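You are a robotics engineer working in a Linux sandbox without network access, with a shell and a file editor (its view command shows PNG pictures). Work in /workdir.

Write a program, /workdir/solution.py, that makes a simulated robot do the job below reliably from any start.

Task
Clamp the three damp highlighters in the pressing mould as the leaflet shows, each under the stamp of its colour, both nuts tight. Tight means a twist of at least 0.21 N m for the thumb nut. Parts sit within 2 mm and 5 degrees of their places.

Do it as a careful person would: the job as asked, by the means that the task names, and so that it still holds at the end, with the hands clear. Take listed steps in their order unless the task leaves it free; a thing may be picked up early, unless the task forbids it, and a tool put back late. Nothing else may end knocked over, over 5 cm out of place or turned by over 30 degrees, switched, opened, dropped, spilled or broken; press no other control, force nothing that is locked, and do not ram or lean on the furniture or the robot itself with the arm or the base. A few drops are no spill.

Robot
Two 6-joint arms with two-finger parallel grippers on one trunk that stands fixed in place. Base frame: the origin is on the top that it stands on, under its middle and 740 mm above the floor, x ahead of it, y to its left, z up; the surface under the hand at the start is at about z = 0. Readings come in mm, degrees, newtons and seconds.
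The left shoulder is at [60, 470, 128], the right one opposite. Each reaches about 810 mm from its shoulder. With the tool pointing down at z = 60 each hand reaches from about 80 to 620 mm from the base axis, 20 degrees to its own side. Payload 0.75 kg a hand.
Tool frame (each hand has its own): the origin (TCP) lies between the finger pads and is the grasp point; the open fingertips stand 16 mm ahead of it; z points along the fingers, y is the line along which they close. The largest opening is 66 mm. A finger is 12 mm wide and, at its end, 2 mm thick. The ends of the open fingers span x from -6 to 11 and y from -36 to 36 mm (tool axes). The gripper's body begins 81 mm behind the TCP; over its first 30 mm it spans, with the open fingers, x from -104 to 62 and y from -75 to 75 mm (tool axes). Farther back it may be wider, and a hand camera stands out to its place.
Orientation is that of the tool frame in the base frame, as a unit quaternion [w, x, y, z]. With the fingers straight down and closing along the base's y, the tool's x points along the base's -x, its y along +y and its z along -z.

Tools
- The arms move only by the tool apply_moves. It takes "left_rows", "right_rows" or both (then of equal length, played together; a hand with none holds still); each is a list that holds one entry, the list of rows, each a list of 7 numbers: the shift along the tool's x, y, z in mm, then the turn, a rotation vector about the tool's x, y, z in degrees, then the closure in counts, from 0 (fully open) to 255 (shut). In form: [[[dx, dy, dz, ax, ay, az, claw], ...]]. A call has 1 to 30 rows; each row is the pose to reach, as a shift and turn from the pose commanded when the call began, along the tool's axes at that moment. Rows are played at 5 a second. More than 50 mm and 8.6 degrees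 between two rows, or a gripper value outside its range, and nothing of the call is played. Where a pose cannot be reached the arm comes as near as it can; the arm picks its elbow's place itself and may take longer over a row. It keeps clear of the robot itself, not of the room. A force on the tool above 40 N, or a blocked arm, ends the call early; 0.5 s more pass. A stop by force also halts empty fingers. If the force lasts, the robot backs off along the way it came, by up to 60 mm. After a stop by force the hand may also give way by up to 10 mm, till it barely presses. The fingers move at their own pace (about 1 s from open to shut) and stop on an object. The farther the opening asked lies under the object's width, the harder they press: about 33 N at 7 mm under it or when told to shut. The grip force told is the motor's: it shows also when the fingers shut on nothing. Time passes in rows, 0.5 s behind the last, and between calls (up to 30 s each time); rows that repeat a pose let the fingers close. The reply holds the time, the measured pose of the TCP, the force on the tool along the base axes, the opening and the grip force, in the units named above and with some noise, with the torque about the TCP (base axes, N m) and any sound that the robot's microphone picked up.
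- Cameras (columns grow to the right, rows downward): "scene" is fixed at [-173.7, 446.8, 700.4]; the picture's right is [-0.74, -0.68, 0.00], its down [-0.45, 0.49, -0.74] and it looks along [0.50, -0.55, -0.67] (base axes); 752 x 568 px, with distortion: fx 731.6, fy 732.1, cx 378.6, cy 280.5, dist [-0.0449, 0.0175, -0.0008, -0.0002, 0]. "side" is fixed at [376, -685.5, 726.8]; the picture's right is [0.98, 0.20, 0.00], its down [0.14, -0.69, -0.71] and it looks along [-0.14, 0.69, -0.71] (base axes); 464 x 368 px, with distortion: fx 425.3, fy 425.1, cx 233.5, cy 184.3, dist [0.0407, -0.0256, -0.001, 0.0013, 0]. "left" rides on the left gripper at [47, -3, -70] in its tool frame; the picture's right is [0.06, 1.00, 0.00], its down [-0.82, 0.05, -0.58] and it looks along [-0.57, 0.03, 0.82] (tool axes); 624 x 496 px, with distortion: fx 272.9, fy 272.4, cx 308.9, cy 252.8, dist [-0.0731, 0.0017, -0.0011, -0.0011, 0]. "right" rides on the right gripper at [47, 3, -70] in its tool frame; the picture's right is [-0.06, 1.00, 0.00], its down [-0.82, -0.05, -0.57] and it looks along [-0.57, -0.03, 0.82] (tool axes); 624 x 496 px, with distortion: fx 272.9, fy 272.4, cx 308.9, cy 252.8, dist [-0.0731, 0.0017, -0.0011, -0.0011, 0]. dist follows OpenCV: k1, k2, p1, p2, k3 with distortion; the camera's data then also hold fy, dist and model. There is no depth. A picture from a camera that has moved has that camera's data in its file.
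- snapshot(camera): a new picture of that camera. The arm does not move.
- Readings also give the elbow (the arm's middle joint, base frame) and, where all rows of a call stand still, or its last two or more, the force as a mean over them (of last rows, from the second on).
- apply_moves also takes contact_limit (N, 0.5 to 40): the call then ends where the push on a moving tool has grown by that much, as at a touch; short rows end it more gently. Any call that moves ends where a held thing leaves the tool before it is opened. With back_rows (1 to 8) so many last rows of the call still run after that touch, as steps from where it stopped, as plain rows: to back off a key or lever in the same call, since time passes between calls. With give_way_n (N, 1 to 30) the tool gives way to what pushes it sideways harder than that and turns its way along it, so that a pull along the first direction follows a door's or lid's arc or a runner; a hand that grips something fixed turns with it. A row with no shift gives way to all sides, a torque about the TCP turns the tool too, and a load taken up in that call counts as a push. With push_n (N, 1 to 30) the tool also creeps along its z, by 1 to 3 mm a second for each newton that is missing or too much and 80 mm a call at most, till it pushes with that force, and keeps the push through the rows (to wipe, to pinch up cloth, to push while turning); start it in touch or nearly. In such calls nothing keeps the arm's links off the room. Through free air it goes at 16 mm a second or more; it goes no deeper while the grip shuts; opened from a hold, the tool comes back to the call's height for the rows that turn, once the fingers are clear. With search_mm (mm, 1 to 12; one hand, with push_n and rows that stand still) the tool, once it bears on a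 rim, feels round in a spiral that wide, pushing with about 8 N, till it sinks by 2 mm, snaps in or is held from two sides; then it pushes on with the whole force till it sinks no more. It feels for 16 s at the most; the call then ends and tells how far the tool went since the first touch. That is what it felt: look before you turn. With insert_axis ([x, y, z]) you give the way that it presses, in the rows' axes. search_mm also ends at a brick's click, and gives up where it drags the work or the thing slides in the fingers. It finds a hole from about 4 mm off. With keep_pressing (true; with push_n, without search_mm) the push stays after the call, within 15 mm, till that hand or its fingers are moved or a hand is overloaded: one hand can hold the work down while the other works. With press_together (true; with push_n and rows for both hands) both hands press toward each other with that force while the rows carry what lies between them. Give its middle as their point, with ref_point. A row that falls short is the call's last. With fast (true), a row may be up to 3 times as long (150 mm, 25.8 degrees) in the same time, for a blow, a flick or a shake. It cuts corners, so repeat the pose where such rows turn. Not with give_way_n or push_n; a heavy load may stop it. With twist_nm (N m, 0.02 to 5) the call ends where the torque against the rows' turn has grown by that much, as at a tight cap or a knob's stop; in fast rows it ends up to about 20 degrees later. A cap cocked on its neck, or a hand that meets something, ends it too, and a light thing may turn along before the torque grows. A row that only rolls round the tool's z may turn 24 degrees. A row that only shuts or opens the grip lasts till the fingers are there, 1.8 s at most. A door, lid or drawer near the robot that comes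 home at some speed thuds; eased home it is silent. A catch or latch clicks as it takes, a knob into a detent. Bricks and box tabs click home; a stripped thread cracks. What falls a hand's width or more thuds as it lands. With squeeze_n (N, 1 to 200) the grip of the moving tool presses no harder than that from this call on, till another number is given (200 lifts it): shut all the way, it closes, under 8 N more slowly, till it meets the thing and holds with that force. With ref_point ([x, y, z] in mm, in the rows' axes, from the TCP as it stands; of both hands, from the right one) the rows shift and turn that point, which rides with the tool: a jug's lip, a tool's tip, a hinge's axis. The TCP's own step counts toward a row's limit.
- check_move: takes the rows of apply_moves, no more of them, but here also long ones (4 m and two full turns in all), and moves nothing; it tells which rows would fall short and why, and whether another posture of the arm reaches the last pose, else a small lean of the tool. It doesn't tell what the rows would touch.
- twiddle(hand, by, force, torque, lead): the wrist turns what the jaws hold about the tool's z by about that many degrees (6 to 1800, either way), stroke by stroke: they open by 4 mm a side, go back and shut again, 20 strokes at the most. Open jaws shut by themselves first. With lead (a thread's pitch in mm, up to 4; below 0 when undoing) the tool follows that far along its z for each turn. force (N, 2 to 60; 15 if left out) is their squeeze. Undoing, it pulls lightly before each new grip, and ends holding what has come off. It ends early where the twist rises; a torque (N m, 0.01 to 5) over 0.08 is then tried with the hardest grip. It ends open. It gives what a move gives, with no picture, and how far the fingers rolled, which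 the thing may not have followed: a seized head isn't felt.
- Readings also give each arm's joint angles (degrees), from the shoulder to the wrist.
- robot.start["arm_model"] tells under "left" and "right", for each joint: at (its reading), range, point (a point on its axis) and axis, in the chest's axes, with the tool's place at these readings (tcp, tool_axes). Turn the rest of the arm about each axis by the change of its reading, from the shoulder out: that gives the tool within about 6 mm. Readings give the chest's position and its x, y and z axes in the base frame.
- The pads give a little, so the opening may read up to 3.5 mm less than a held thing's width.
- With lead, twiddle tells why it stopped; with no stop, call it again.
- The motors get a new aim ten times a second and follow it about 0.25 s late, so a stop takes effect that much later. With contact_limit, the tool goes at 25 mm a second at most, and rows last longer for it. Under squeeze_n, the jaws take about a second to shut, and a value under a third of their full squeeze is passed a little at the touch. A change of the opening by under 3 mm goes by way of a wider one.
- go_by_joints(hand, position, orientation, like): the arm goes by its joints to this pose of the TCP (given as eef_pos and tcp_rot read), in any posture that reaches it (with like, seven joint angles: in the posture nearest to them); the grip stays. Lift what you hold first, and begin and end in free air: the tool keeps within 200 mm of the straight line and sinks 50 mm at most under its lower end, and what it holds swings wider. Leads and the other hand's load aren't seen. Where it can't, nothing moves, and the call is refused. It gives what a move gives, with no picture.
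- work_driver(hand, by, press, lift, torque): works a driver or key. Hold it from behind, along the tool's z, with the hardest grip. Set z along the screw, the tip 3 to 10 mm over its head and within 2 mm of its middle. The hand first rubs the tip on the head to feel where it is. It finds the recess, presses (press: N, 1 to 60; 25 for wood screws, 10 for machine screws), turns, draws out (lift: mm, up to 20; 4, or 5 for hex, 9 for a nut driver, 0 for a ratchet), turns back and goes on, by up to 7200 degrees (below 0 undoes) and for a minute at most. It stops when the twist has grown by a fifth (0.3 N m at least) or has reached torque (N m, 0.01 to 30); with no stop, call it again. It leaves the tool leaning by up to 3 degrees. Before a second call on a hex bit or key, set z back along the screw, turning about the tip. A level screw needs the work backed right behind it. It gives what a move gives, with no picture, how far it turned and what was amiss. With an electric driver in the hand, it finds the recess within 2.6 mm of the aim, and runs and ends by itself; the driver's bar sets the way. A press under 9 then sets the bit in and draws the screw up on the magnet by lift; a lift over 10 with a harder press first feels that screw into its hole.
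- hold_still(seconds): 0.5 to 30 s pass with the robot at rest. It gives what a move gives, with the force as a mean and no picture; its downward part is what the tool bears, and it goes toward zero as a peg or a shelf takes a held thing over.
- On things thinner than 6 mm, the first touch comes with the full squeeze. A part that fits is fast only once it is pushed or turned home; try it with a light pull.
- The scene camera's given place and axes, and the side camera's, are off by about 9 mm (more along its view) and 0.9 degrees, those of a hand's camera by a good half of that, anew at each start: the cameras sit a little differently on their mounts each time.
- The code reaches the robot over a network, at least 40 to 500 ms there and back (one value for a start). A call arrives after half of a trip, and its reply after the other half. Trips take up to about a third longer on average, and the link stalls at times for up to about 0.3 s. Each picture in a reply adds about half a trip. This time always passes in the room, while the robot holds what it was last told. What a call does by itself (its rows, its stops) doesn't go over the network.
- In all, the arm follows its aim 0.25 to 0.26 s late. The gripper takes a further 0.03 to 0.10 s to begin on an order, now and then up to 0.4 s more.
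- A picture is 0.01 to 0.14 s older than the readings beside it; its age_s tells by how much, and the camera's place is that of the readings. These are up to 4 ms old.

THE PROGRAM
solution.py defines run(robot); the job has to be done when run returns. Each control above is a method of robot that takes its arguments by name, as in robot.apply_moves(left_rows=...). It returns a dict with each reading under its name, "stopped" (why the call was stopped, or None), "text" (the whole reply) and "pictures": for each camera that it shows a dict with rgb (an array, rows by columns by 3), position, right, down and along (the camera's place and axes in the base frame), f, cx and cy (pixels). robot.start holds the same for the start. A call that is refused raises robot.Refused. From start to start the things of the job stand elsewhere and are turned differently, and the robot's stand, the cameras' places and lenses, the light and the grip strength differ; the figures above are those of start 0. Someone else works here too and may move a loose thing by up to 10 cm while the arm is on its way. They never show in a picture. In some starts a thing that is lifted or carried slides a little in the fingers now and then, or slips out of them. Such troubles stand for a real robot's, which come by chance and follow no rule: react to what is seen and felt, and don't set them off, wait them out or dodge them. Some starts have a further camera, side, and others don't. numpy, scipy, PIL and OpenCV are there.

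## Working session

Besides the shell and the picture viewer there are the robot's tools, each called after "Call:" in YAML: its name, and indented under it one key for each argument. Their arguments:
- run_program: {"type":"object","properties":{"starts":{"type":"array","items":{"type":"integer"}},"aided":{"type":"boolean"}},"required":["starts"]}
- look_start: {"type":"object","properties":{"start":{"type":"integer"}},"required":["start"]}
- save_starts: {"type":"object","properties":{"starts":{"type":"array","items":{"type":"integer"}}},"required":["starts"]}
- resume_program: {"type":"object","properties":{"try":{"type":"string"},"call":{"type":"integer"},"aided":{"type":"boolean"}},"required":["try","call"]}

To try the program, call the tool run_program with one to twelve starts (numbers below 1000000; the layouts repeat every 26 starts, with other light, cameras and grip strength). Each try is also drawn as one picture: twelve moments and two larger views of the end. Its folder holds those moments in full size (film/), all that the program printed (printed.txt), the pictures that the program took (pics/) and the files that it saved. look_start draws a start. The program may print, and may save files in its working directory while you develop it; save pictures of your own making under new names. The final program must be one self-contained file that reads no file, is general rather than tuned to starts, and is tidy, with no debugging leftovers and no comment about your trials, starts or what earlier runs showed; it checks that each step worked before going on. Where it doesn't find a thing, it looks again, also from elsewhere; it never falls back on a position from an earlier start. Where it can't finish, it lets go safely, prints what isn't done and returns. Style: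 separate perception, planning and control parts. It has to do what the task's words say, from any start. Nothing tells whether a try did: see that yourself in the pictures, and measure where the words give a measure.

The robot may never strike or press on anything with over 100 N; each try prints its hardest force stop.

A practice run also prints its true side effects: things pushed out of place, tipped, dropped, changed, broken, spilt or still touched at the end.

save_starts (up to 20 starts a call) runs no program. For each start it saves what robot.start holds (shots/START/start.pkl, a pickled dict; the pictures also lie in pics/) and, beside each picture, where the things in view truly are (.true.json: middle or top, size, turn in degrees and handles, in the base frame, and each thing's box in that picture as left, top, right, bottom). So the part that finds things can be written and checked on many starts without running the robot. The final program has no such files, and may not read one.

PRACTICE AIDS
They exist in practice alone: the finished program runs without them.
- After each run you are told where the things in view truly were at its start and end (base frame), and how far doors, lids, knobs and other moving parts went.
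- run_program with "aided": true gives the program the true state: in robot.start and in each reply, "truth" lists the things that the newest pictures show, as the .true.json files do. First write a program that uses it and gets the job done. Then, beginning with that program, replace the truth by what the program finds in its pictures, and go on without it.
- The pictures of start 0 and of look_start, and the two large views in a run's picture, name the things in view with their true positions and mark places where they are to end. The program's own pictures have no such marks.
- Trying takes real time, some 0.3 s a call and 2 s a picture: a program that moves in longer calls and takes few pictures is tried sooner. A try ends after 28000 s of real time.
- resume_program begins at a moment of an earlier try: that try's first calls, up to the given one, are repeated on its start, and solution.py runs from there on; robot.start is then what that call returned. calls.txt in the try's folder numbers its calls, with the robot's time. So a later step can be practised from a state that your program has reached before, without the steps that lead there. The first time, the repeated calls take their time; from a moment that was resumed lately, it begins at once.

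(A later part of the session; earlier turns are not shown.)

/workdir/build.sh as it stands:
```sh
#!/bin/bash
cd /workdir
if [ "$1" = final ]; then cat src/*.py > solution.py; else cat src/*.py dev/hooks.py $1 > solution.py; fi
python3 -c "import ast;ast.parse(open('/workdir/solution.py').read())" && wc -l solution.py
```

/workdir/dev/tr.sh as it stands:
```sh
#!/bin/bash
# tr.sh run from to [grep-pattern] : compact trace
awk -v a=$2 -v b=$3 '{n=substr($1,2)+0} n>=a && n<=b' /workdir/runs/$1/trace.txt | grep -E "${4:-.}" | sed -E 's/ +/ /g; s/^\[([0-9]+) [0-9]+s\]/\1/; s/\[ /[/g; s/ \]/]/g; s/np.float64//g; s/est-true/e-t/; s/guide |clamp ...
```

View /workdir/runs/021_start121/film.png

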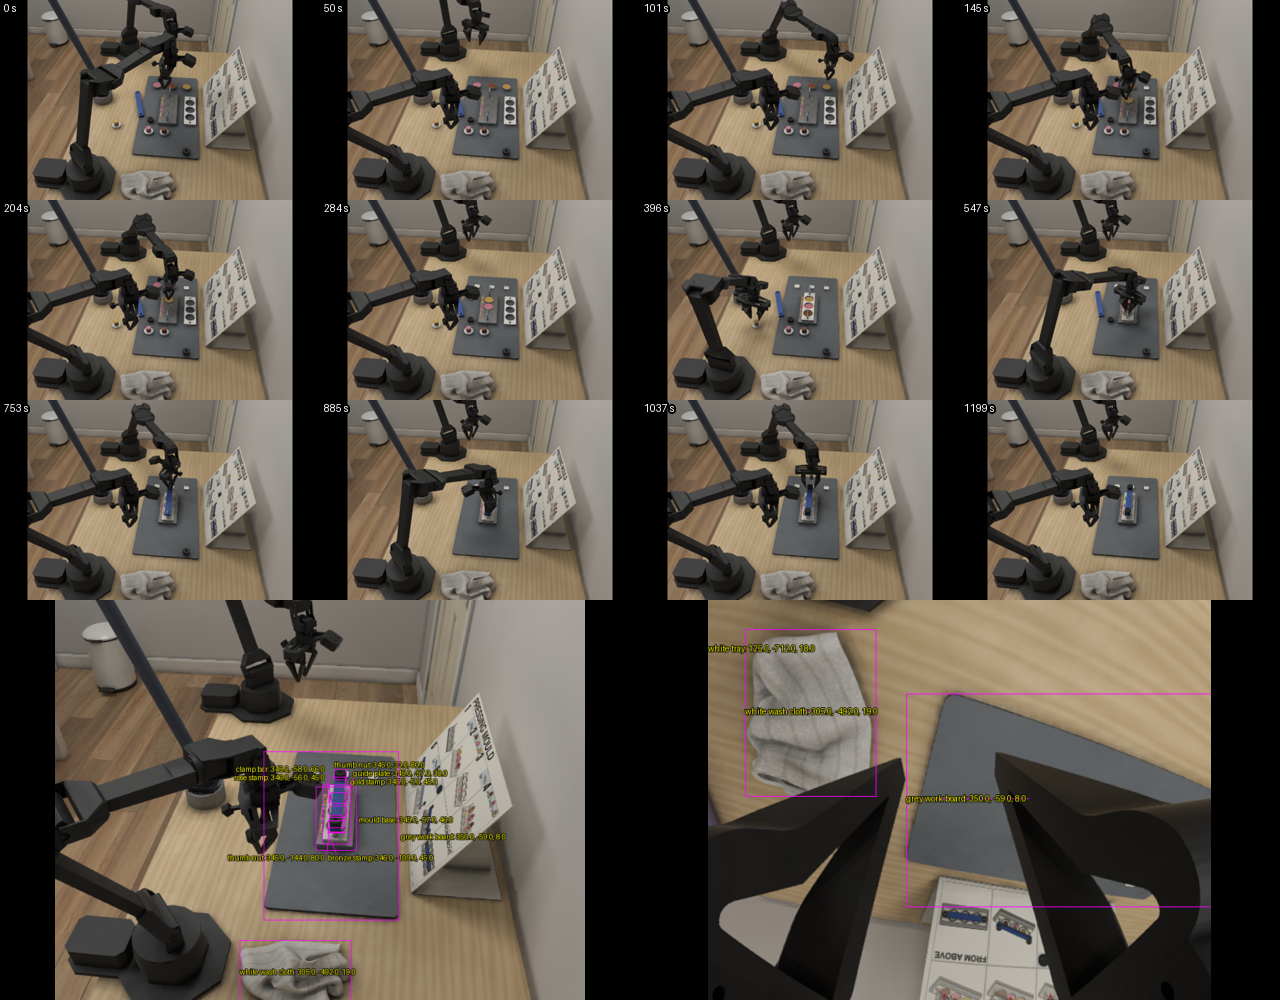

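```bash
cd /workdir; for a in "130 133 150" "138 46 62" "147 144 158" "147 68 85" "140 174 192"; do set -- $a; echo == $1; W=170 dev/tr.sh 022_start$1 $2 $3 | cut -c1-140; done
```

```text
== 130
133 nudge right False err [0.3 -0.3 0.2] [-0.3 -0.2 -0.3] F [1.9, 0.4, -0.4]
135 move right 2 [416.4 -196.3 52.6] err [0.4 0.2 0.6 -0.1 -0. -0.1] F [-1.5, -0.6, -3.4]
136 held gold stamp 1.00 [-3.8 0. -30.] yaw 0.3 tilt [0.2 -0.2] w 20.60 | e-t [4.3 -0.3 0.3] ttilt 0 tz [23.0, 55.0]
137 reply apply_moves stopped in row 26 (right hand): the held thing left the tool; the commanded pose is now the measured one | stopped in 
137 move right 22 [298.1 45.6 80.1] err [45.1 -19.2 8.2 0.6 -0.3 -0.5] F [-4.2, -8.6, -1.1]
137 SETBACK stopped in row 26 (right hand): the held thing left the tool; the commanded pose is now the measured one
139 move right 7 [337.5 12.3 130.] err [2.7 -1.4 -8.3 -0.8 0.5 0.2] F [5.3, 8.0, 1.6]
140 move right 11 [330.1 -6.4 165.] err [1.6 -0.5 -6.1 -0.7 0.3 -0.1] F [1.6, 2.0, -0.6]
141 find gold stamp (False,) [368.2 3. 7.3] yaw 0.1 tilt [-0.8 1.1] | e-t [5. 0.3 -0.7] ttilt 0 tz [8.0, 40.0]
141 choose gold stamp left lean 0 spot None
142 move right 15 [220. -330. 200.] err [2.3 -0.1 -5.3 -0.2 0.4 0.2] F [3.0, 3.1, 0.7]
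144 move left 16 [370.8 3.6 121.7] err [-0.2 0.8 -0.2 0.3 0.1 0.1] F [-3.9, 4.9, -0.9]
145 reloc gold stamp 0.95 [367.6 3.8 7.9] yaw 0.1 tilt [-0.5 -0.2] | e-t [4.4 0.7 -0.1] ttilt 0 tz [8.0, 40.0]
146 move left 3 [370.3 3.7 71.2] err [0.5 1. 2. 0.1 0. -0.1] F [2.0, -1.2, 1.3]
147 reloc gold stamp 0.94 [367.3 3.7 8.8] yaw 0.1 tilt [-0.4 -0.1] | e-t [4.2 0.7 0.8] ttilt 0 tz [8.0, 40.0]
148 move left 3 [370.1 3.6 63.1] err [-0.5 -0.3 -1.1 -0.3 0.3 -0.] F [0.3, -0.6, 1.6]
149 move left 7 [370.1 3.6 40.6] err [-0.8 -0.1 -0.6 -0.2 0.2 0.] F [1.5, -2.0, 1.7]
150 nudge left True err [-0.1 -1.1 -0.6] [-0.4 0.1 0.] F [0.5, -2.4, 1.9]
== 138
47 move left 2 [218.8 165.4 49.3] err [0.3 -0.6 0.6 -0.1 0. 0.1] F [0.6, -1.3, -2.3]
48 held rose pan 1.00 [-3.4 -0. -20.7] yaw 0.3 tilt [-0.3 -0.1] w 42.70 | e-t [-2.8 1. -0.5] ttilt 0 tz [30.0, 38.0]
49 reply apply_moves stopped in row 14 (left hand): the held thing left the tool; the commanded pose is now the measured one | stopped in ro
49 move left 19 [294.8 -11. 58.8] err [-85.8 -2. 3. -0.5 -0.2 -0.2] F [1.6, -3.6, 0.9]
49 SETBACK stopped in row 14 (left hand): the held thing left the tool; the commanded pose is now the measured one
51 move left 8 [208.5 -13. 130.] err [-1.3 1. -1.2 0.3 -0.1 0.4] F [0.7, -0.6, -3.0]
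52 move left 6 [201.3 7.1 165.] err [-0.5 0.3 -1.3 -0.1 0.1 0.1] F [1.8, -6.5, 2.1]
53 find rose pan (False,) [205.5 -7.7 8.6] yaw 0.0 tilt [0.5 -0.1] | e-t [-1.5 1.3 0.6] ttilt 0 tz [8.0, 16.0]
53 choose rose pan right lean 0 spot None
54 move left 15 [220. 330. 200.] err [-1.7 0.5 -1.4 0.3 0.3 0.2] F [2.8, -2.8, 2.1]
56 move right 16 [207.8 -5.6 98.8] err [1.4 1.5 0.2 -0.1 0.1 -0.1] F [1.2, 2.0, 3.4]
57 reloc rose pan 1.00 [205.9 -7.4 7.6] yaw 45.0 tilt [0.1 0.1] | e-t [-1.1 1.6 -0.4] ttilt 0 tz [8.0, 16.0]
58 move right 3 [208. -5.3 46.9] err [0.1 0.8 -0.1 0.3 -0. -0.] F [-0.3, 1.1, 1.7]
59 reloc rose pan 1.00 [205.8 -7. 7.7] yaw 45.0 tilt [0.1 0.3] | e-t [-1.2 2. -0.3] ttilt 0 tz [8.0, 16.0]
60 move right 2 [207.9 -4.8 38.] err [-1.1 -0.6 -1.8 -0.2 0.1 -0.] F [0.6, -1.2, 1.3]
61 move right 2 [207.9 -4.8 29.8] err [0.1 -0. -0.4 -0.2 0.1 -0.] F [0.0, 0.5, 1.1]
62 nudge right True err [-0.1 -0.9 -1.9] [-0.4 0.2 -0.] F [-1.1, -6.1, -0.4]
== 147
145 move right 2 [451.8 -55.6 44.2] err [-0.7 -1. -1.3 -0.2 0.2 -0.1] F [1.0, 0.8, -3.7]
146 held plate 1.00 [-3.4 0. -21.4] yaw 0.0 tilt [0. -0.4] w 55.40 | e-t [2.1 2.1 0.7] ttilt 0 tz [21.0, 34.0]
147 reply apply_moves stopped in row 8 (right hand): the held thing left the tool; the commanded pose is now the measured one | stopped in r
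147 move right 13 [346.5 -55. 119.6] err [86.4 -2.4 0. 0.2 -0.2 -0.2] F [-5.4, -6.3, -2.1]
147 SETBACK stopped in row 8 (right hand): the held thing left the tool; the commanded pose is now the measured one
149 move right 2 [433.2 -57.4 130.] err [1.1 0.8 -6.6 -0.3 0.3 -0.] F [-7.2, -7.2, -2.2]
150 move right 10 [420.9 -71.5 165.] err [1.5 -0.7 -6.9 -0.3 0.5 0.4] F [3.8, 2.9, -1.0]
151 find plate (False,) [436.9 -60.6 8.4] yaw 89.6 tilt [-1. 0.1] | e-t [1.8 1.4 0.4] ttilt 0 tz [8.0, 20.0]
151 choose plate right lean 0 spot None
153 move right 10 [436.6 -57.6 102.7] err [0.5 0.2 -0.9 -0.2 0.2 -0.4] F [1.2, 0.9, 2.1]
154 reloc plate 1.00 [437.1 -60.3 7.7] yaw 89.7 tilt [0.1 -0.1] | e-t [2.1 1.7 -0.3] ttilt 0 tz [8.0, 20.0]
155 move right 3 [437.2 -57.3 51.] err [0.6 0.7 0.1 -0.3 -0.2 -0.1] F [1.2, 0.7, 0.2]
156 reloc plate 1.00 [437.2 -60.5 8.] yaw 89.7 tilt [-0.1 -0.] | e-t [2.2 1.5 -0.] ttilt 0 tz [8.0, 20.0]
157 move right 3 [437.2 -57.5 42.3] err [-0.1 -1.1 0. -0.3 0.1 -0.1] F [6.2, 7.5, -0.7]
158 move right 4 [437.2 -57.5 29.5] err [0.3 -0.8 0.7 0.1 -0.2 -0.2] F [0.8, 0.7, 1.6]
== 147
68 move left 18 [347.6 -58.2 58.4] err [0.5 -0.5 0.8 0. -0.1 -0.1] F [-1.3, 2.0, 0.9]
69 held rose pan 1.00 [-2.9 -0.1 -20.3] yaw -0.0 tilt [7.7 0.3] w 42.80 | e-t [2.2 1.6 -0.5] ttilt 0 tz [39.0, 47.0]
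70 move left 2 [347.3 -58.1 51.6] err [0.8 -0.3 1.3 0.1 0. -0.] F [6.6, -10.3, -0.5]
71 held rose pan 1.00 [-3. -0.1 -20.3] yaw -0.0 tilt [7.7 0.4] w 42.80 | e-t [1.9 1.8 -0.8] ttilt 0 tz [32.0, 41.0]
72 nudge left True err [0.3 0.1 -1.7] [0.3 0.4 -0.] F [-6.3, 10.3, -1.0]
73 nudge left True err [-0.6 -0.4 2.8] [0.2 0.6 0.1] F [-1.9, 1.9, -2.4]
74 nudge left True err [0.5 -0.8 -0.9] [0.6 0.7 0.] F [-6.3, 9.6, -1.4]
75 nudge left False err [0.6 -1.6 7.9] [0.5 0.6 0.1] F [-4.5, 8.3, -0.7]
76 nudge left True err [0.6 0. -1.2] [1.2 0.8 -0.] F [2.4, -2.2, 1.7]
77 nudge left True err [-0.6 0.9 1.2] [1.3 1.2 0.1] F [0.1, -0.3, -2.0]
78 nudge left True err [0.2 -0.8 -2.9] [0.9 1. 0.] F [-0.9, -0.8, 0.9]
79 nudge left True err [0.8 0.1 2.3] [0.8 0.7 0.1] F [3.8, -6.9, -0.7]
80 nudge left True err [-0.6 0.6 -1.7] [1. 1.1 -0.2] F [-4.0, 8.7, -1.5]
81 nudge left True err [0.8 -1.7 1.4] [0.3 0.6 -0.1] F [5.0, -10.2, -0.3]
81 UNSETTLED [1.9 1.4] 0.45 1.30
83 move left 4 [348.6 -59.7 78.] err [1. -0.4 -0.2 -0.4 -0.3 -0.] F [-5.1, 9.5, -1.6]
84 SEATED rose pan True ([0.44, -0.21], 'in mould [-0.4 -0.1 13.3]', (0.3)) | true rel [0. 0. -20.] tilt 0
84 === STEP 2 bronze pan cpu 20.89
84 choose bronze pan left lean 0 spot [252.2 21.8]
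== 140
174 move right 29 [347.6 -54.8 79.5] err [-2. -0.1 1.5 -0.1 -0.1 -0.2] F [-3.8, -4.9, -1.5]
175 held rose stamp 1.00 [-3.7 -0. -29.4] yaw 0.0 tilt [-0.2 -0.] w 21.00 | e-t [0.9 1.5 0.8] ttilt 0 tz [51.0, 83.0]
176 move right 3 [347.8 -54.3 72.6] err [-0.6 -0.1 0.3 -0.2 0.1 0.1] F [0.1, 1.4, 1.6]
177 held rose stamp 1.00 [-3.7 0. -29.3] yaw 0.0 tilt [-0.2 -0.1] w 21.00 | e-t [0.3 1.3 0.6] ttilt 1 tz [43.0, 75.0]
178 nudge right True err [0.3 0.6 0.7] [-0.2 0. 0.1] F [-1.4, -2.1, 0.8]
179 nudge right False err [-0.3 -1.3 0.9] [-0.6 0.1 0.1] F [0.9, 1.0, -0.8]
180 nudge right False err [0.2 1.9 0.8] [0.2 -0.1 -0.3] F [1.7, 2.6, 0.0]
181 nudge right False err [1. 1. 0.6] [-0. -0.2 0.1] F [2.8, 3.3, -0.4]
182 nudge right False err [-1.1 -1. 0.7] [-0.5 0.2 -0.] F [-0.8, -1.1, -0.7]
183 nudge right False err [0.1 0.7 0.8] [-0.1 0.1 -0.1] F [0.7, 1.1, -0.6]
184 nudge right False err [0.6 -0.4 1.1] [-0.3 -0.1 -0.] F [-0.5, -0.2, -0.9]
185 nudge right False err [0.5 -0.7 1.2] [-0.4 -0. -0.1] F [-0.3, 0.3, -0.7]
186 nudge right False err [0.6 -0.6 1.4] [-0.4 -0.1 0.2] F [-1.4, -2.2, -1.6]
187 nudge right True err [1.1 1.7 1.1] [0.1 -0.2 0.1] F [0.9, 0.9, 1.0]
187 UNSETTLED [2.1 1.1] 0.50 1.50
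188 nudge right True err [-1.2 -1.4 -1.] [-1.1 0.8 0.] F [-2.6, -5.0, -1.1]
189 held rose stamp 1.00 [-3.7 -0.1 -29.4] yaw 0.0 tilt [-0.2 -0.1] w 21.00 | e-t [1.1 1.3 0.8] ttilt 2 tz [29.0, 63.0]
189 PROBE rose stamp beside 1.90 over entry -5.41 F [-2.6, -5.0, -1.1]
190 nudge right False err [-0. 0.8 0.5] [-0.5 0.6 -0.2] F [0.9, 1.2, 0.8]
191 nudge right False err [-0.6 -0.6 0.4] [-0.9 0.5 -0.] F [0.7, 1.4, -0.7]
192 nudge right False err [-0.6 -0.6 0.5] [-0.9 0.5 -0.] F [1.2, 2.3, -0.6]
```

```bash
cd /workdir; python3 - <<'EOF'
import glob,re
for i,f in enumerate(sorted(glob.glob('src/*.py'))):
    s=open(f).read().strip('\n')+'\n'
    s=re.sub(r'(# -{20,}\n)\n\n(?=[A-Z_]+ =)',r'\1\n',s)
    open(f,'w').write(('\n\n' if i else '')+s)
EOF
./build.sh final; python3 -m pyflakes solution.py 2>/dev/null; python3 -m pycodestyle --max-line-length=100 solution.py 2>/dev/null | head; grep -nE "truth|open\(|pickle|debug|TODO|trial|start [0-9]" solution.py; python3 - <<'EOF'
import re,collections
s=open('/workdir/solution.py').read()
c=collections.Counter(re.findall(r'[A-Za-z_]\w+',s))
names=re.findall(r'^\s*(?:def|class) (\w+)',s,re.M)+re.findall(r'^([A-Z_]+) =',s,re.M)
print('used once:',[n for n in names if c[n]<2]); print('triple blanks',s.count('\n\n\n\n'))
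EOF
cp solution.py /tmp/final_023.py; cp -r src /tmp/src_023
```

```text
2112 solution.py
used once: []
triple blanks 0
```

Call:
run_program:
  starts: [200,201,202,203,204,205,206,207,209,211,213,215]

```text
start 200: the program ran to its end; ended at 860 s after 609 calls; force stops 0; side effects: none; picture: runs/023_start200/film.png
truly, at the start (base frame, mm): damp gold pan middle [380.0, 168.0, 19.0], turned 90.0 degrees; gold stamp middle [402.0, -284.0, 24.0], turned -70.0 degrees; damp rose pan middle [220.0, 168.0, 19.0], turned 90.0 degrees; rose stamp middle [242.0, -326.0, 16.0], turned -116.0 degrees; damp bronze pan middle [300.0, 168.0, 19.0], turned 90.0 degrees; bronze stamp middle [120.0, -79.0, 16.0], turned 16.0 degrees; guide plate middle [400.0, -10.0, 14.0], turned -90.0 degrees; clamp bar middle [101.0, 74.0, 5.0], turned 80.0 degrees; thumb nut middle [82.0, -198.0, 9.0], turned 171.0 degrees; thumb nut middle [346.0, -149.0, 17.0], turned -165.0 degrees; mould base middle [295.0, -10.0, 46.0], turned -90.0 degrees; grey work board middle [300.0, -10.0, 8.0], turned -90.0 degrees; mould leaflet middle [553.0, 37.0, 133.0], turned -90.0 degrees
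truly, at the end (base frame, mm): gold stamp middle [294.0, 42.0, 45.0], turned 34.0 degrees; damp rose pan middle [294.0, -10.0, 25.0], turned 90.0 degrees; rose stamp middle [294.0, -10.0, 45.0], turned -27.0 degrees; damp bronze pan middle [294.0, -63.0, 25.0], turned 75.0 degrees; bronze stamp middle [294.0, -62.0, 45.0], turned 32.0 degrees; guide plate middle [295.0, -10.0, 30.0], turned -90.0 degrees; clamp bar middle [294.0, -11.0, 66.0], turned 90.0 degrees; thumb nut middle [294.0, -98.0, 80.0], turned -61.0 degrees; thumb nut middle [295.0, 76.0, 80.0], turned 65.0 degrees; white wash cloth middle [255.0, -442.0, 19.0]; mould base middle [294.0, -11.0, 46.0], turned -90.0 degrees; grey work board middle [300.0, -10.0, 8.0], turned -90.0 degrees; white tray middle [75.0, -662.0, 18.0], turned -90.0 degrees
Done: the mould is clamped.

start 201: the program ran to its end; ended at 862 s after 615 calls; force stops 0; side effects: none; picture: runs/023_start201/film.png
truly, at the start (base frame, mm): damp gold pan middle [430.0, 118.0, 19.0], turned 90.0 degrees; gold stamp middle [147.0, 14.0, 16.0], turned 36.0 degrees; damp rose pan middle [270.0, 118.0, 19.0], turned 90.0 degrees; rose stamp middle [125.0, -62.0, 16.0], turned -20.0 degrees; damp bronze pan middle [350.0, 118.0, 19.0], turned 90.0 degrees; bronze stamp middle [115.0, -182.0, 16.0], turned 64.0 degrees; guide plate middle [450.0, -60.0, 14.0], turned -90.0 degrees; clamp bar middle [256.0, -80.0, 13.0], turned 82.0 degrees; thumb nut middle [287.0, -358.0, 9.0], turned 16.0 degrees; thumb nut middle [441.0, -193.0, 17.0], turned -82.0 degrees; mould base middle [345.0, -60.0, 46.0], turned -90.0 degrees; grey work board middle [350.0, -60.0, 8.0], turned -90.0 degrees; mould leaflet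 middle [608.0, -68.0, 133.0], turned -90.0 degrees; white wash cloth middle [305.0, -492.0, 19.0]
truly, at the end (base frame, mm): damp gold pan middle [345.0, -8.0, 25.0], turned 15.0 degrees; gold stamp middle [345.0, -8.0, 45.0], turned 36.0 degrees; damp rose pan middle [345.0, -60.0, 25.0], turned 72.0 degrees; rose stamp middle [345.0, -59.0, 45.0], turned -35.0 degrees; damp bronze pan middle [345.0, -112.0, 25.0], turned 65.0 degrees; bronze stamp middle [345.0, -112.0, 45.0], turned 64.0 degrees; guide plate middle [345.0, -60.0, 30.0], turned -90.0 degrees; clamp bar middle [345.0, -61.0, 66.0], turned 90.0 degrees; thumb nut middle [346.0, 27.0, 80.0], turned -139.0 degrees; thumb nut middle [344.0, -147.0, 80.0], turned 153.0 degrees; white wash cloth middle [305.0, -492.0, 19.0]; mould base middle [345.0, -60.0, 46.0], turned -90.0 degrees; grey work board middle [350.0, -60.0, 8.0], turned -90.0 degrees; white tray middle [125.0, -712.0, 18.0], turned -90.0 degrees
stopped in row 10 (left hand): the held thing left the tool; the commanded pose is now the measured one
Done: the mould is clamped.

start 202: the program ran to its end; ended at 856 s after 583 calls; force stops 0; side effects: none; picture: runs/023_start202/film.png
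truly, at the start (base frame, mm): damp gold pan middle [380.0, 168.0, 19.0], turned 90.0 degrees; gold stamp middle [307.0, -237.0, 24.0], turned -92.0 degrees; damp rose pan middle [220.0, 168.0, 19.0], turned 90.0 degrees; rose stamp middle [400.0, -318.0, 16.0], turned 90.0 degrees; damp bronze pan middle [300.0, 168.0, 19.0], turned 90.0 degrees; bronze stamp middle [90.0, 35.0, 16.0], turned -150.0 degrees; guide plate middle [400.0, -10.0, 14.0], turned -90.0 degrees; clamp bar middle [206.0, 4.0, 13.0], turned -100.0 degrees; thumb nut middle [260.0, -152.0, 17.0], turned -153.0 degrees; thumb nut middle [162.0, -188.0, 17.0], turned -109.0 degrees; mould base middle [295.0, -10.0, 46.0], turned -90.0 degrees; grey work board middle [300.0, -10.0, 8.0], turned -90.0 degrees; mould leaflet middle [559.0, -14.0, 133.0], turned -89.0 degrees
truly, at the end (base frame, mm): damp gold pan middle [294.0, 41.0, 25.0], turned 74.0 degrees; gold stamp middle [295.0, 41.0, 45.0], turned -25.0 degrees; damp rose pan middle [294.0, -11.0, 25.0], turned 92.0 degrees; rose stamp middle [294.0, -10.0, 45.0], turned 164.0 degrees; damp bronze pan middle [294.0, -62.0, 25.0], turned 74.0 degrees; bronze stamp middle [295.0, -62.0, 45.0], turned 134.0 degrees; guide plate middle [294.0, -11.0, 30.0], turned -91.0 degrees; clamp bar middle [294.0, -10.0, 66.0], turned -90.0 degrees; thumb nut middle [295.0, 76.0, 80.0], turned 143.0 degrees; thumb nut middle [293.0, -98.0, 80.0], turned -70.0 degrees; white wash cloth middle [255.0, -442.0, 19.0]; mould base middle [294.0, -11.0, 46.0], turned -91.0 degrees; grey work board middle [300.0, -10.0, 8.0], turned -90.0 degrees; white tray middle [75.0, -662.0, 18.0], turned -90.0 degrees
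Done: the mould is clamped.

start 203: the program ran to its end; ended at 878 s after 579 calls; force stops 0; side effects: none; picture: runs/023_start203/film.png
truly, at the start (base frame, mm): damp gold pan middle [380.0, 118.0, 19.0], turned 90.0 degrees; gold stamp middle [170.0, -371.0, 16.0], turned -158.0 degrees; damp rose pan middle [220.0, 118.0, 19.0], turned 90.0 degrees; rose stamp middle [372.0, -420.0, 16.0], turned 99.0 degrees; damp bronze pan middle [300.0, 118.0, 19.0], turned 90.0 degrees; bronze stamp middle [367.0, -207.0, 24.0], turned -30.0 degrees; guide plate middle [116.0, 92.0, 10.0], turned -79.0 degrees; clamp bar middle [195.0, -60.0, 13.0], turned -90.0 degrees; thumb nut middle [305.0, -375.0, 9.0], turned 25.0 degrees; thumb nut middle [410.0, -120.0, 17.0], turned -159.0 degrees; mould base middle [295.0, -60.0, 46.0], turned -90.0 degrees; grey work board middle [300.0, -60.0, 8.0], turned -90.0 degrees; mould leaflet middle [561.0, -91.0, 133.0], turned -89.0 degrees; white wash cloth middle [255.0, -492.0, 19.0]
truly, at the end (base frame, mm): damp gold pan middle [292.0, -10.0, 25.0], turned 74.0 degrees; gold stamp middle [293.0, -9.0, 45.0], turned -114.0 degrees; damp rose pan middle [292.0, -62.0, 25.0], turned 90.0 degrees; rose stamp middle [292.0, -60.0, 45.0], turned 159.0 degrees; damp bronze pan middle [291.0, -113.0, 25.0], turned 119.0 degrees; bronze stamp middle [291.0, -113.0, 45.0], turned 44.0 degrees; guide plate middle [292.0, -62.0, 30.0], turned -91.0 degrees; clamp bar middle [292.0, -62.0, 66.0], turned -90.0 degrees; thumb nut middle [291.0, -149.0, 80.0], turned 104.0 degrees; thumb nut middle [293.0, 25.0, 80.0], turned 178.0 degrees; white wash cloth middle [255.0, -492.0, 19.0]; mould base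 middle [292.0, -62.0, 46.0], turned -91.0 degrees; grey work board middle [300.0, -60.0, 8.0], turned -90.0 degrees; mould leaflet middle [561.0, -91.0, 133.0], turned -89.0 degrees
the clamp bar is not where it was
Done: the mould is clamped.

start 204: the program ran to its end; ended at 834 s after 634 calls; force stops 0; side effects: none; picture: runs/023_start204/film.png
truly, at the start (base frame, mm): damp gold pan middle [380.0, 168.0, 19.0], turned 90.0 degrees; gold stamp middle [313.0, -288.0, 24.0], turned 2.0 degrees; damp rose pan middle [220.0, 168.0, 19.0], turned 90.0 degrees; rose stamp middle [424.0, -309.0, 20.0], turned -64.0 degrees; damp bronze pan middle [300.0, 168.0, 19.0], turned 90.0 degrees; bronze stamp middle [189.0, -156.0, 24.0], turned -57.0 degrees; guide plate middle [400.0, -10.0, 14.0], turned -90.0 degrees; clamp bar middle [195.0, -10.0, 13.0], turned -90.0 degrees; thumb nut middle [370.0, -194.0, 17.0], turned 10.0 degrees; thumb nut middle [249.0, -238.0, 17.0], turned 169.0 degrees; mould base middle [295.0, -10.0, 46.0], turned -90.0 degrees; grey work board middle [300.0, -10.0, 8.0], turned -90.0 degrees; mould leaflet middle [562.0, 12.0, 133.0], turned -91.0 degrees; white wash cloth middle [255.0, -442.0, 19.0]
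truly, at the end (base frame, mm): damp gold pan middle [295.0, 42.0, 25.0], turned 60.0 degrees; gold stamp middle [295.0, 43.0, 45.0], turned 106.0 degrees; damp rose pan middle [295.0, -10.0, 25.0], turned 90.0 degrees; rose stamp middle [295.0, -9.0, 45.0], turned -5.0 degrees; damp bronze pan middle [295.0, -61.0, 25.0], turned 23.0 degrees; bronze stamp middle [296.0, -61.0, 45.0], turned -75.0 degrees; guide plate middle [295.0, -9.0, 30.0], turned -90.0 degrees; clamp bar middle [295.0, -10.0, 66.0], turned -90.0 degrees; thumb nut middle [294.0, -97.0, 80.0], turned 122.0 degrees; thumb nut middle [295.0, 77.0, 80.0], turned 124.0 degrees; white wash cloth middle [255.0, -442.0, 19.0]; mould base middle [295.0, -10.0, 46.0], turned -90.0 degrees; grey work board middle [300.0, -10.0, 8.0], turned -90.0 degrees; white tray middle [75.0, -662.0, 18.0], turned -90.0 degrees
stopped in row 11 (left hand): the held thing left the tool; the commanded pose is now the measured one
stopped in row 9 (right hand): the held thing left the tool; the commanded pose is now the measured one
Done: the mould is clamped.

start 205: the program ran to its end; ended at 1004 s after 651 calls; force stops 0; side effects: none; picture: runs/023_start205/film.png
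truly, at the start (base frame, mm): damp gold pan middle [430.0, 168.0, 19.0], turned 90.0 degrees; gold stamp middle [265.0, -18.0, 24.0], turned 104.0 degrees; damp rose pan middle [270.0, 168.0, 19.0], turned 90.0 degrees; rose stamp middle [499.0, -259.0, 21.0], turned -85.0 degrees; damp bronze pan middle [350.0, 168.0, 19.0], turned 90.0 degrees; bronze stamp middle [202.0, 108.0, 22.0], turned 17.0 degrees; guide plate middle [450.0, -10.0, 14.0], turned -90.0 degrees; clamp bar middle [259.0, -315.0, 5.0], turned 179.0 degrees; thumb nut middle [413.0, -346.0, 9.0], turned 72.0 degrees; thumb nut middle [223.0, -83.0, 17.0], turned 50.0 degrees; mould base middle [345.0, -10.0, 46.0], turned -90.0 degrees; grey work board middle [350.0, -10.0, 8.0], turned -90.0 degrees; mould leaflet middle [609.0, 8.0, 133.0], turned -90.0 degrees; white wash cloth middle [305.0, -442.0, 19.0]
truly, at the end (base frame, mm): damp gold pan middle [344.0, 42.0, 25.0], turned 76.0 degrees; gold stamp middle [345.0, 41.0, 45.0], turned 73.0 degrees; damp rose pan middle [344.0, -10.0, 25.0], turned 91.0 degrees; rose stamp middle [345.0, -9.0, 45.0], turned -115.0 degrees; damp bronze pan middle [344.0, -62.0, 25.0], turned 30.0 degrees; bronze stamp middle [344.0, -61.0, 45.0], turned 28.0 degrees; guide plate middle [344.0, -9.0, 30.0], turned -90.0 degrees; clamp bar middle [345.0, -9.0, 66.0], turned -90.0 degrees; thumb nut middle [344.0, 77.0, 80.0], turned 42.0 degrees; thumb nut middle [344.0, -97.0, 80.0], turned 144.0 degrees; white wash cloth middle [305.0, -442.0, 19.0]; mould base middle [344.0, -10.0, 46.0], turned -90.0 degrees; white tray middle [125.0, -662.0, 18.0], turned -90.0 degrees; grey work board middle [350.0, -10.0, 8.0], turned -90.0 degrees
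Done: the mould is clamped.

start 206: the program ran to its end; ended at 847 s after 563 calls; force stops 0; side effects: none; picture: runs/023_start206/film.png
truly, at the start (base frame, mm): damp gold pan middle [380.0, 168.0, 19.0], turned 90.0 degrees; gold stamp middle [201.0, -165.0, 24.0], turned -109.0 degrees; damp rose pan middle [220.0, 168.0, 19.0], turned 90.0 degrees; rose stamp middle [248.0, -313.0, 16.0], turned 111.0 degrees; damp bronze pan middle [300.0, 168.0, 19.0], turned 90.0 degrees; bronze stamp middle [411.0, -168.0, 24.0], turned 164.0 degrees; guide plate middle [400.0, -10.0, 14.0], turned -90.0 degrees; clamp bar middle [387.0, 255.0, 13.0], turned -5.0 degrees; thumb nut middle [313.0, -210.0, 17.0], turned -6.0 degrees; thumb nut middle [371.0, -344.0, 9.0], turned -160.0 degrees; mould base middle [295.0, -10.0, 46.0], turned -90.0 degrees; grey work board middle [300.0, -10.0, 8.0], turned -90.0 degrees; mould leaflet middle [565.0, -10.0, 133.0], turned -90.0 degrees; white wash cloth middle [255.0, -442.0, 19.0]
truly, at the end (base frame, mm): damp gold pan middle [294.0, 42.0, 25.0], turned 76.0 degrees; gold stamp middle [295.0, 42.0, 45.0], turned -64.0 degrees; damp rose pan middle [294.0, -10.0, 25.0], turned 91.0 degrees; rose stamp middle [295.0, -10.0, 45.0], turned 171.0 degrees; damp bronze pan middle [294.0, -62.0, 25.0], turned 75.0 degrees; bronze stamp middle [294.0, -61.0, 45.0], turned -127.0 degrees; guide plate middle [294.0, -10.0, 30.0], turned -90.0 degrees; clamp bar middle [295.0, -10.0, 66.0], turned -90.0 degrees; thumb nut middle [295.0, 77.0, 80.0], turned -8.0 degrees; thumb nut middle [294.0, -97.0, 80.0], turned -47.0 degrees; white wash cloth middle [255.0, -442.0, 19.0]; mould base middle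 [294.0, -10.0, 46.0], turned -90.0 degrees; grey work board middle [300.0, -10.0, 8.0], turned -90.0 degrees; white tray middle [75.0, -662.0, 18.0], turned -90.0 degrees
the bronze stamp has moved
Done: the mould is clamped.

start 207: the program ran to its end; ended at 1112 s after 602 calls; force stops 0; side effects: none; picture: runs/023_start207/film.png
truly, at the start (base frame, mm): damp gold pan middle [430.0, 118.0, 19.0], turned 90.0 degrees; gold stamp middle [473.0, -248.0, 24.0], turned -152.0 degrees; damp rose pan middle [270.0, 118.0, 19.0], turned 90.0 degrees; rose stamp middle [196.0, -240.0, 21.0], turned 148.0 degrees; damp bronze pan middle [350.0, 118.0, 19.0], turned 90.0 degrees; bronze stamp middle [105.0, -20.0, 16.0], turned 45.0 degrees; guide plate middle [450.0, -60.0, 14.0], turned -90.0 degrees; clamp bar middle [245.0, -60.0, 13.0], turned -90.0 degrees; thumb nut middle [270.0, -327.0, 17.0], turned -17.0 degrees; thumb nut middle [294.0, -245.0, 17.0], turned -46.0 degrees; mould base middle [345.0, -60.0, 46.0], turned -90.0 degrees; grey work board middle [350.0, -60.0, 8.0], turned -90.0 degrees; mould leaflet middle [617.0, -47.0, 133.0], turned -90.0 degrees; white wash cloth middle [305.0, -492.0, 19.0]
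truly, at the end (base frame, mm): damp gold pan middle [345.0, -8.0, 25.0], turned 15.0 degrees; gold stamp middle [346.0, -7.0, 45.0], turned -122.0 degrees; damp rose pan middle [345.0, -60.0, 25.0], turned 91.0 degrees; rose stamp middle [346.0, -59.0, 45.0], turned 149.0 degrees; damp bronze pan middle [345.0, -112.0, 25.0], turned 1.0 degrees; bronze stamp middle [346.0, -111.0, 45.0], turned -14.0 degrees; guide plate middle [345.0, -59.0, 30.0], turned -91.0 degrees; clamp bar middle [345.0, -60.0, 66.0], turned -90.0 degrees; thumb nut middle [344.0, -147.0, 80.0], turned 119.0 degrees; thumb nut middle [346.0, 27.0, 80.0], turned -78.0 degrees; white wash cloth middle [305.0, -492.0, 19.0]; mould base middle [345.0, -60.0, 46.0], turned -91.0 degrees; grey work board middle [350.0, -60.0, 8.0], turned -90.0 degrees; white tray middle [125.0, -712.0, 18.0], turned -90.0 degrees
the second nut has moved
Done: the mould is clamped.

start 209: the program ran to its end; ended at 977 s after 687 calls; force stops 0; side effects: none; picture: runs/023_start209/film.png
truly, at the start (base frame, mm): damp gold pan middle [430.0, 168.0, 19.0], turned 90.0 degrees; gold stamp middle [250.0, 71.0, 24.0], turned 71.0 degrees; damp rose pan middle [270.0, 168.0, 19.0], turned 90.0 degrees; rose stamp middle [337.0, -330.0, 16.0], turned -73.0 degrees; damp bronze pan middle [350.0, 168.0, 19.0], turned 90.0 degrees; bronze stamp middle [477.0, -304.0, 21.0], turned -150.0 degrees; guide plate middle [472.0, -97.0, 14.0], turned 88.0 degrees; clamp bar middle [139.0, 60.0, 5.0], turned 82.0 degrees; thumb nut middle [200.0, -195.0, 10.0], turned -120.0 degrees; thumb nut middle [267.0, -169.0, 17.0], turned 70.0 degrees; mould base middle [345.0, -10.0, 46.0],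 turned -90.0 degrees; grey work board middle [350.0, -10.0, 8.0], turned -90.0 degrees; mould leaflet middle [615.0, -10.0, 133.0], turned -90.0 degrees; white wash cloth middle [305.0, -442.0, 19.0]
truly, at the end (base frame, mm): damp gold pan middle [344.0, 42.0, 25.0], turned 60.0 degrees; gold stamp middle [344.0, 42.0, 45.0], turned 56.0 degrees; damp rose pan middle [344.0, -10.0, 25.0], turned 77.0 degrees; rose stamp middle [344.0, -9.0, 45.0], turned -2.0 degrees; damp bronze pan middle [344.0, -61.0, 25.0], turned 13.0 degrees; bronze stamp middle [345.0, -61.0, 45.0], turned -101.0 degrees; guide plate middle [344.0, -9.0, 30.0], turned 90.0 degrees; clamp bar middle [344.0, -10.0, 66.0], turned 90.0 degrees; thumb nut middle [344.0, -97.0, 80.0], turned -8.0 degrees; thumb nut middle [343.0, 77.0, 80.0], turned -27.0 degrees; white wash cloth middle [305.0, -442.0, 19.0]; mould base middle [344.0, -10.0, 46.0], turned -90.0 degrees; white tray middle [125.0, -662.0, 18.0], turned -90.0 degrees; grey work board middle [350.0, -10.0, 8.0], turned -90.0 degrees
stopped in row 8 (right hand): the held thing left the tool; the commanded pose is now the measured one
Done: the mould is clamped.

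start 211: the program ran to its end; ended at 815 s after 578 calls; force stops 0; side effects: none; picture: runs/023_start211/film.png
truly, at the start (base frame, mm): damp gold pan middle [380.0, 168.0, 19.0], turned 90.0 degrees; gold stamp middle [212.0, 16.0, 24.0], turned 154.0 degrees; damp rose pan middle [220.0, 168.0, 19.0], turned 90.0 degrees; rose stamp middle [310.0, -194.0, 24.0], turned 64.0 degrees; damp bronze pan middle [300.0, 168.0, 19.0], turned 90.0 degrees; bronze stamp middle [116.0, 57.0, 16.0], turned 53.0 degrees; guide plate middle [400.0, -10.0, 14.0], turned -90.0 degrees; clamp bar middle [138.0, -140.0, 12.0], turned -179.0 degrees; thumb nut middle [202.0, -231.0, 17.0], turned 91.0 degrees; thumb nut middle [273.0, -278.0, 17.0], turned 107.0 degrees; mould base middle [295.0, -10.0, 46.0], turned -90.0 degrees; grey work board middle [300.0, -10.0, 8.0], turned -90.0 degrees; mould leaflet middle [565.0, -10.0, 133.0], turned -90.0 degrees; white wash cloth middle [255.0, -442.0, 19.0]
truly, at the end (base frame, mm): damp gold pan middle [294.0, 42.0, 25.0], turned 15.0 degrees; gold stamp middle [295.0, 41.0, 45.0], turned 155.0 degrees; damp rose pan middle [295.0, -10.0, 25.0], turned 91.0 degrees; rose stamp middle [295.0, -9.0, 45.0], turned 124.0 degrees; damp bronze pan middle [295.0, -62.0, 25.0], turned 75.0 degrees; bronze stamp middle [296.0, -62.0, 45.0], turned 23.0 degrees; guide plate middle [295.0, -9.0, 30.0], turned -90.0 degrees; clamp bar middle [295.0, -10.0, 66.0], turned -90.0 degrees; thumb nut middle [295.0, 77.0, 80.0], turned 24.0 degrees; thumb nut middle [295.0, -97.0, 80.0], turned -124.0 degrees; white wash cloth middle [255.0, -442.0, 19.0]; mould base middle [295.0, -10.0, 46.0], turned -90.0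 degrees; grey work board middle [300.0, -10.0, 8.0], turned -90.0 degrees; white tray middle [75.0, -662.0, 18.0], turned -90.0 degrees
Done: the mould is clamped.

start 213: the program ran to its end; ended at 892 s after 593 calls; force stops 0; side effects: none; picture: runs/023_start213/film.png
truly, at the start (base frame, mm): damp gold pan middle [380.0, 168.0, 19.0], turned 90.0 degrees; gold stamp middle [488.0, -312.0, 16.0], turned 120.0 degrees; damp rose pan middle [220.0, 168.0, 19.0], turned 90.0 degrees; rose stamp middle [376.0, -158.0, 24.0], turned 10.0 degrees; damp bronze pan middle [300.0, 168.0, 19.0], turned 90.0 degrees; bronze stamp middle [176.0, -261.0, 24.0], turned 164.0 degrees; guide plate middle [400.0, -10.0, 14.0], turned -90.0 degrees; clamp bar middle [195.0, -10.0, 13.0], turned -90.0 degrees; thumb nut middle [374.0, -275.0, 17.0], turned 84.0 degrees; thumb nut middle [118.0, -34.0, 9.0], turned -127.0 degrees; mould base middle [295.0, -10.0, 46.0], turned -90.0 degrees; grey work board middle [300.0, -10.0, 8.0], turned -90.0 degrees; mould leaflet middle [561.0, -36.0, 133.0], turned -89.0 degrees
truly, at the end (base frame, mm): damp gold pan middle [293.0, 42.0, 25.0], turned 74.0 degrees; gold stamp middle [293.0, 42.0, 45.0], turned 158.0 degrees; damp rose pan middle [293.0, -11.0, 25.0], turned 90.0 degrees; rose stamp middle [293.0, -10.0, 45.0], turned 70.0 degrees; damp bronze pan middle [292.0, -62.0, 25.0], turned 74.0 degrees; bronze stamp middle [293.0, -62.0, 45.0], turned 178.0 degrees; guide plate middle [293.0, -10.0, 30.0], turned -91.0 degrees; clamp bar middle [293.0, -11.0, 66.0], turned -90.0 degrees; thumb nut middle [292.0, -97.0, 80.0], turned -167.0 degrees; thumb nut middle [294.0, 77.0,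 80.0], turned 138.0 degrees; white wash cloth middle [255.0, -442.0, 19.0]; mould base middle [293.0, -10.0, 46.0], turned -91.0 degrees; grey work board middle [300.0, -10.0, 8.0], turned -90.0 degrees; white tray middle [75.0, -662.0, 18.0], turned -90.0 degrees
stopped in row 9 (right hand): the held thing left the tool; the commanded pose is now the measured one
the second nut is not seen on its stud
Done: the mould is clamped.

start 215: the program ran to its end; ended at 858 s after 601 calls; force stops 0; side effects: none; picture: runs/023_start215/film.png
truly, at the start (base frame, mm): damp gold pan middle [380.0, 168.0, 19.0], turned 90.0 degrees; gold stamp middle [388.0, -357.0, 16.0], turned -93.0 degrees; damp rose pan middle [220.0, 168.0, 19.0], turned 90.0 degrees; rose stamp middle [179.0, -271.0, 24.0], turned 127.0 degrees; damp bronze pan middle [300.0, 168.0, 19.0], turned 90.0 degrees; bronze stamp middle [94.0, 108.0, 16.0], turned -155.0 degrees; guide plate middle [400.0, -10.0, 14.0], turned -90.0 degrees; clamp bar middle [195.0, -10.0, 13.0], turned -90.0 degrees; thumb nut middle [325.0, -156.0, 17.0], turned -24.0 degrees; thumb nut middle [394.0, -214.0, 17.0], turned -85.0 degrees; mould base middle [295.0, -10.0, 46.0], turned -90.0 degrees; grey work board middle [300.0, -10.0, 8.0], turned -90.0 degrees; mould leaflet middle [557.0, -31.0, 133.0], turned -90.0 degrees; white wash cloth middle [255.0, -442.0, 19.0]
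truly, at the end (base frame, mm): damp gold pan middle [295.0, 41.0, 25.0], turned 74.0 degrees; gold stamp middle [295.0, 42.0, 45.0], turned 8.0 degrees; damp rose pan middle [295.0, -10.0, 25.0], turned 90.0 degrees; rose stamp middle [295.0, -9.0, 45.0], turned 141.0 degrees; damp bronze pan middle [295.0, -62.0, 25.0], turned 57.0 degrees; bronze stamp middle [295.0, -62.0, 45.0], turned -156.0 degrees; guide plate middle [295.0, -10.0, 30.0], turned -90.0 degrees; clamp bar middle [295.0, -11.0, 66.0], turned -90.0 degrees; thumb nut middle [295.0, 77.0, 80.0], turned -104.0 degrees; thumb nut middle [295.0, -97.0, 80.0], turned 30.0 degrees; white wash cloth middle [255.0, -442.0, 19.0]; mould base middle [295.0, -10.0, 46.0], turned -90.0 degrees; grey work board middle [300.0, -10.0, 8.0], turned -90.0 degrees; white tray middle [75.0, -662.0, 18.0], turned -90.0 degrees
stopped in row 8 (left hand): the held thing left the tool; the commanded pose is now the measured one
Done: the mould is clamped.
```

```bash
cd /workdir; cmp solution.py /tmp/final_023.py && echo same; wc -l solution.py; ls runs | grep '^023'; ls runs/023_start203* | head -30; grep -n "open(\|truth\|imwrite\|\.save\|pickle\|np\.load" solution.py | head
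```

```text
same
2112 solution.py
023_start200
023_start201
023_start202
023_start203
023_start204
023_start205
023_start206
023_start207
023_start209
023_start211
023_start213
023_start215
calls.txt
film
film.png
pics
printed.txt
solution.py
```

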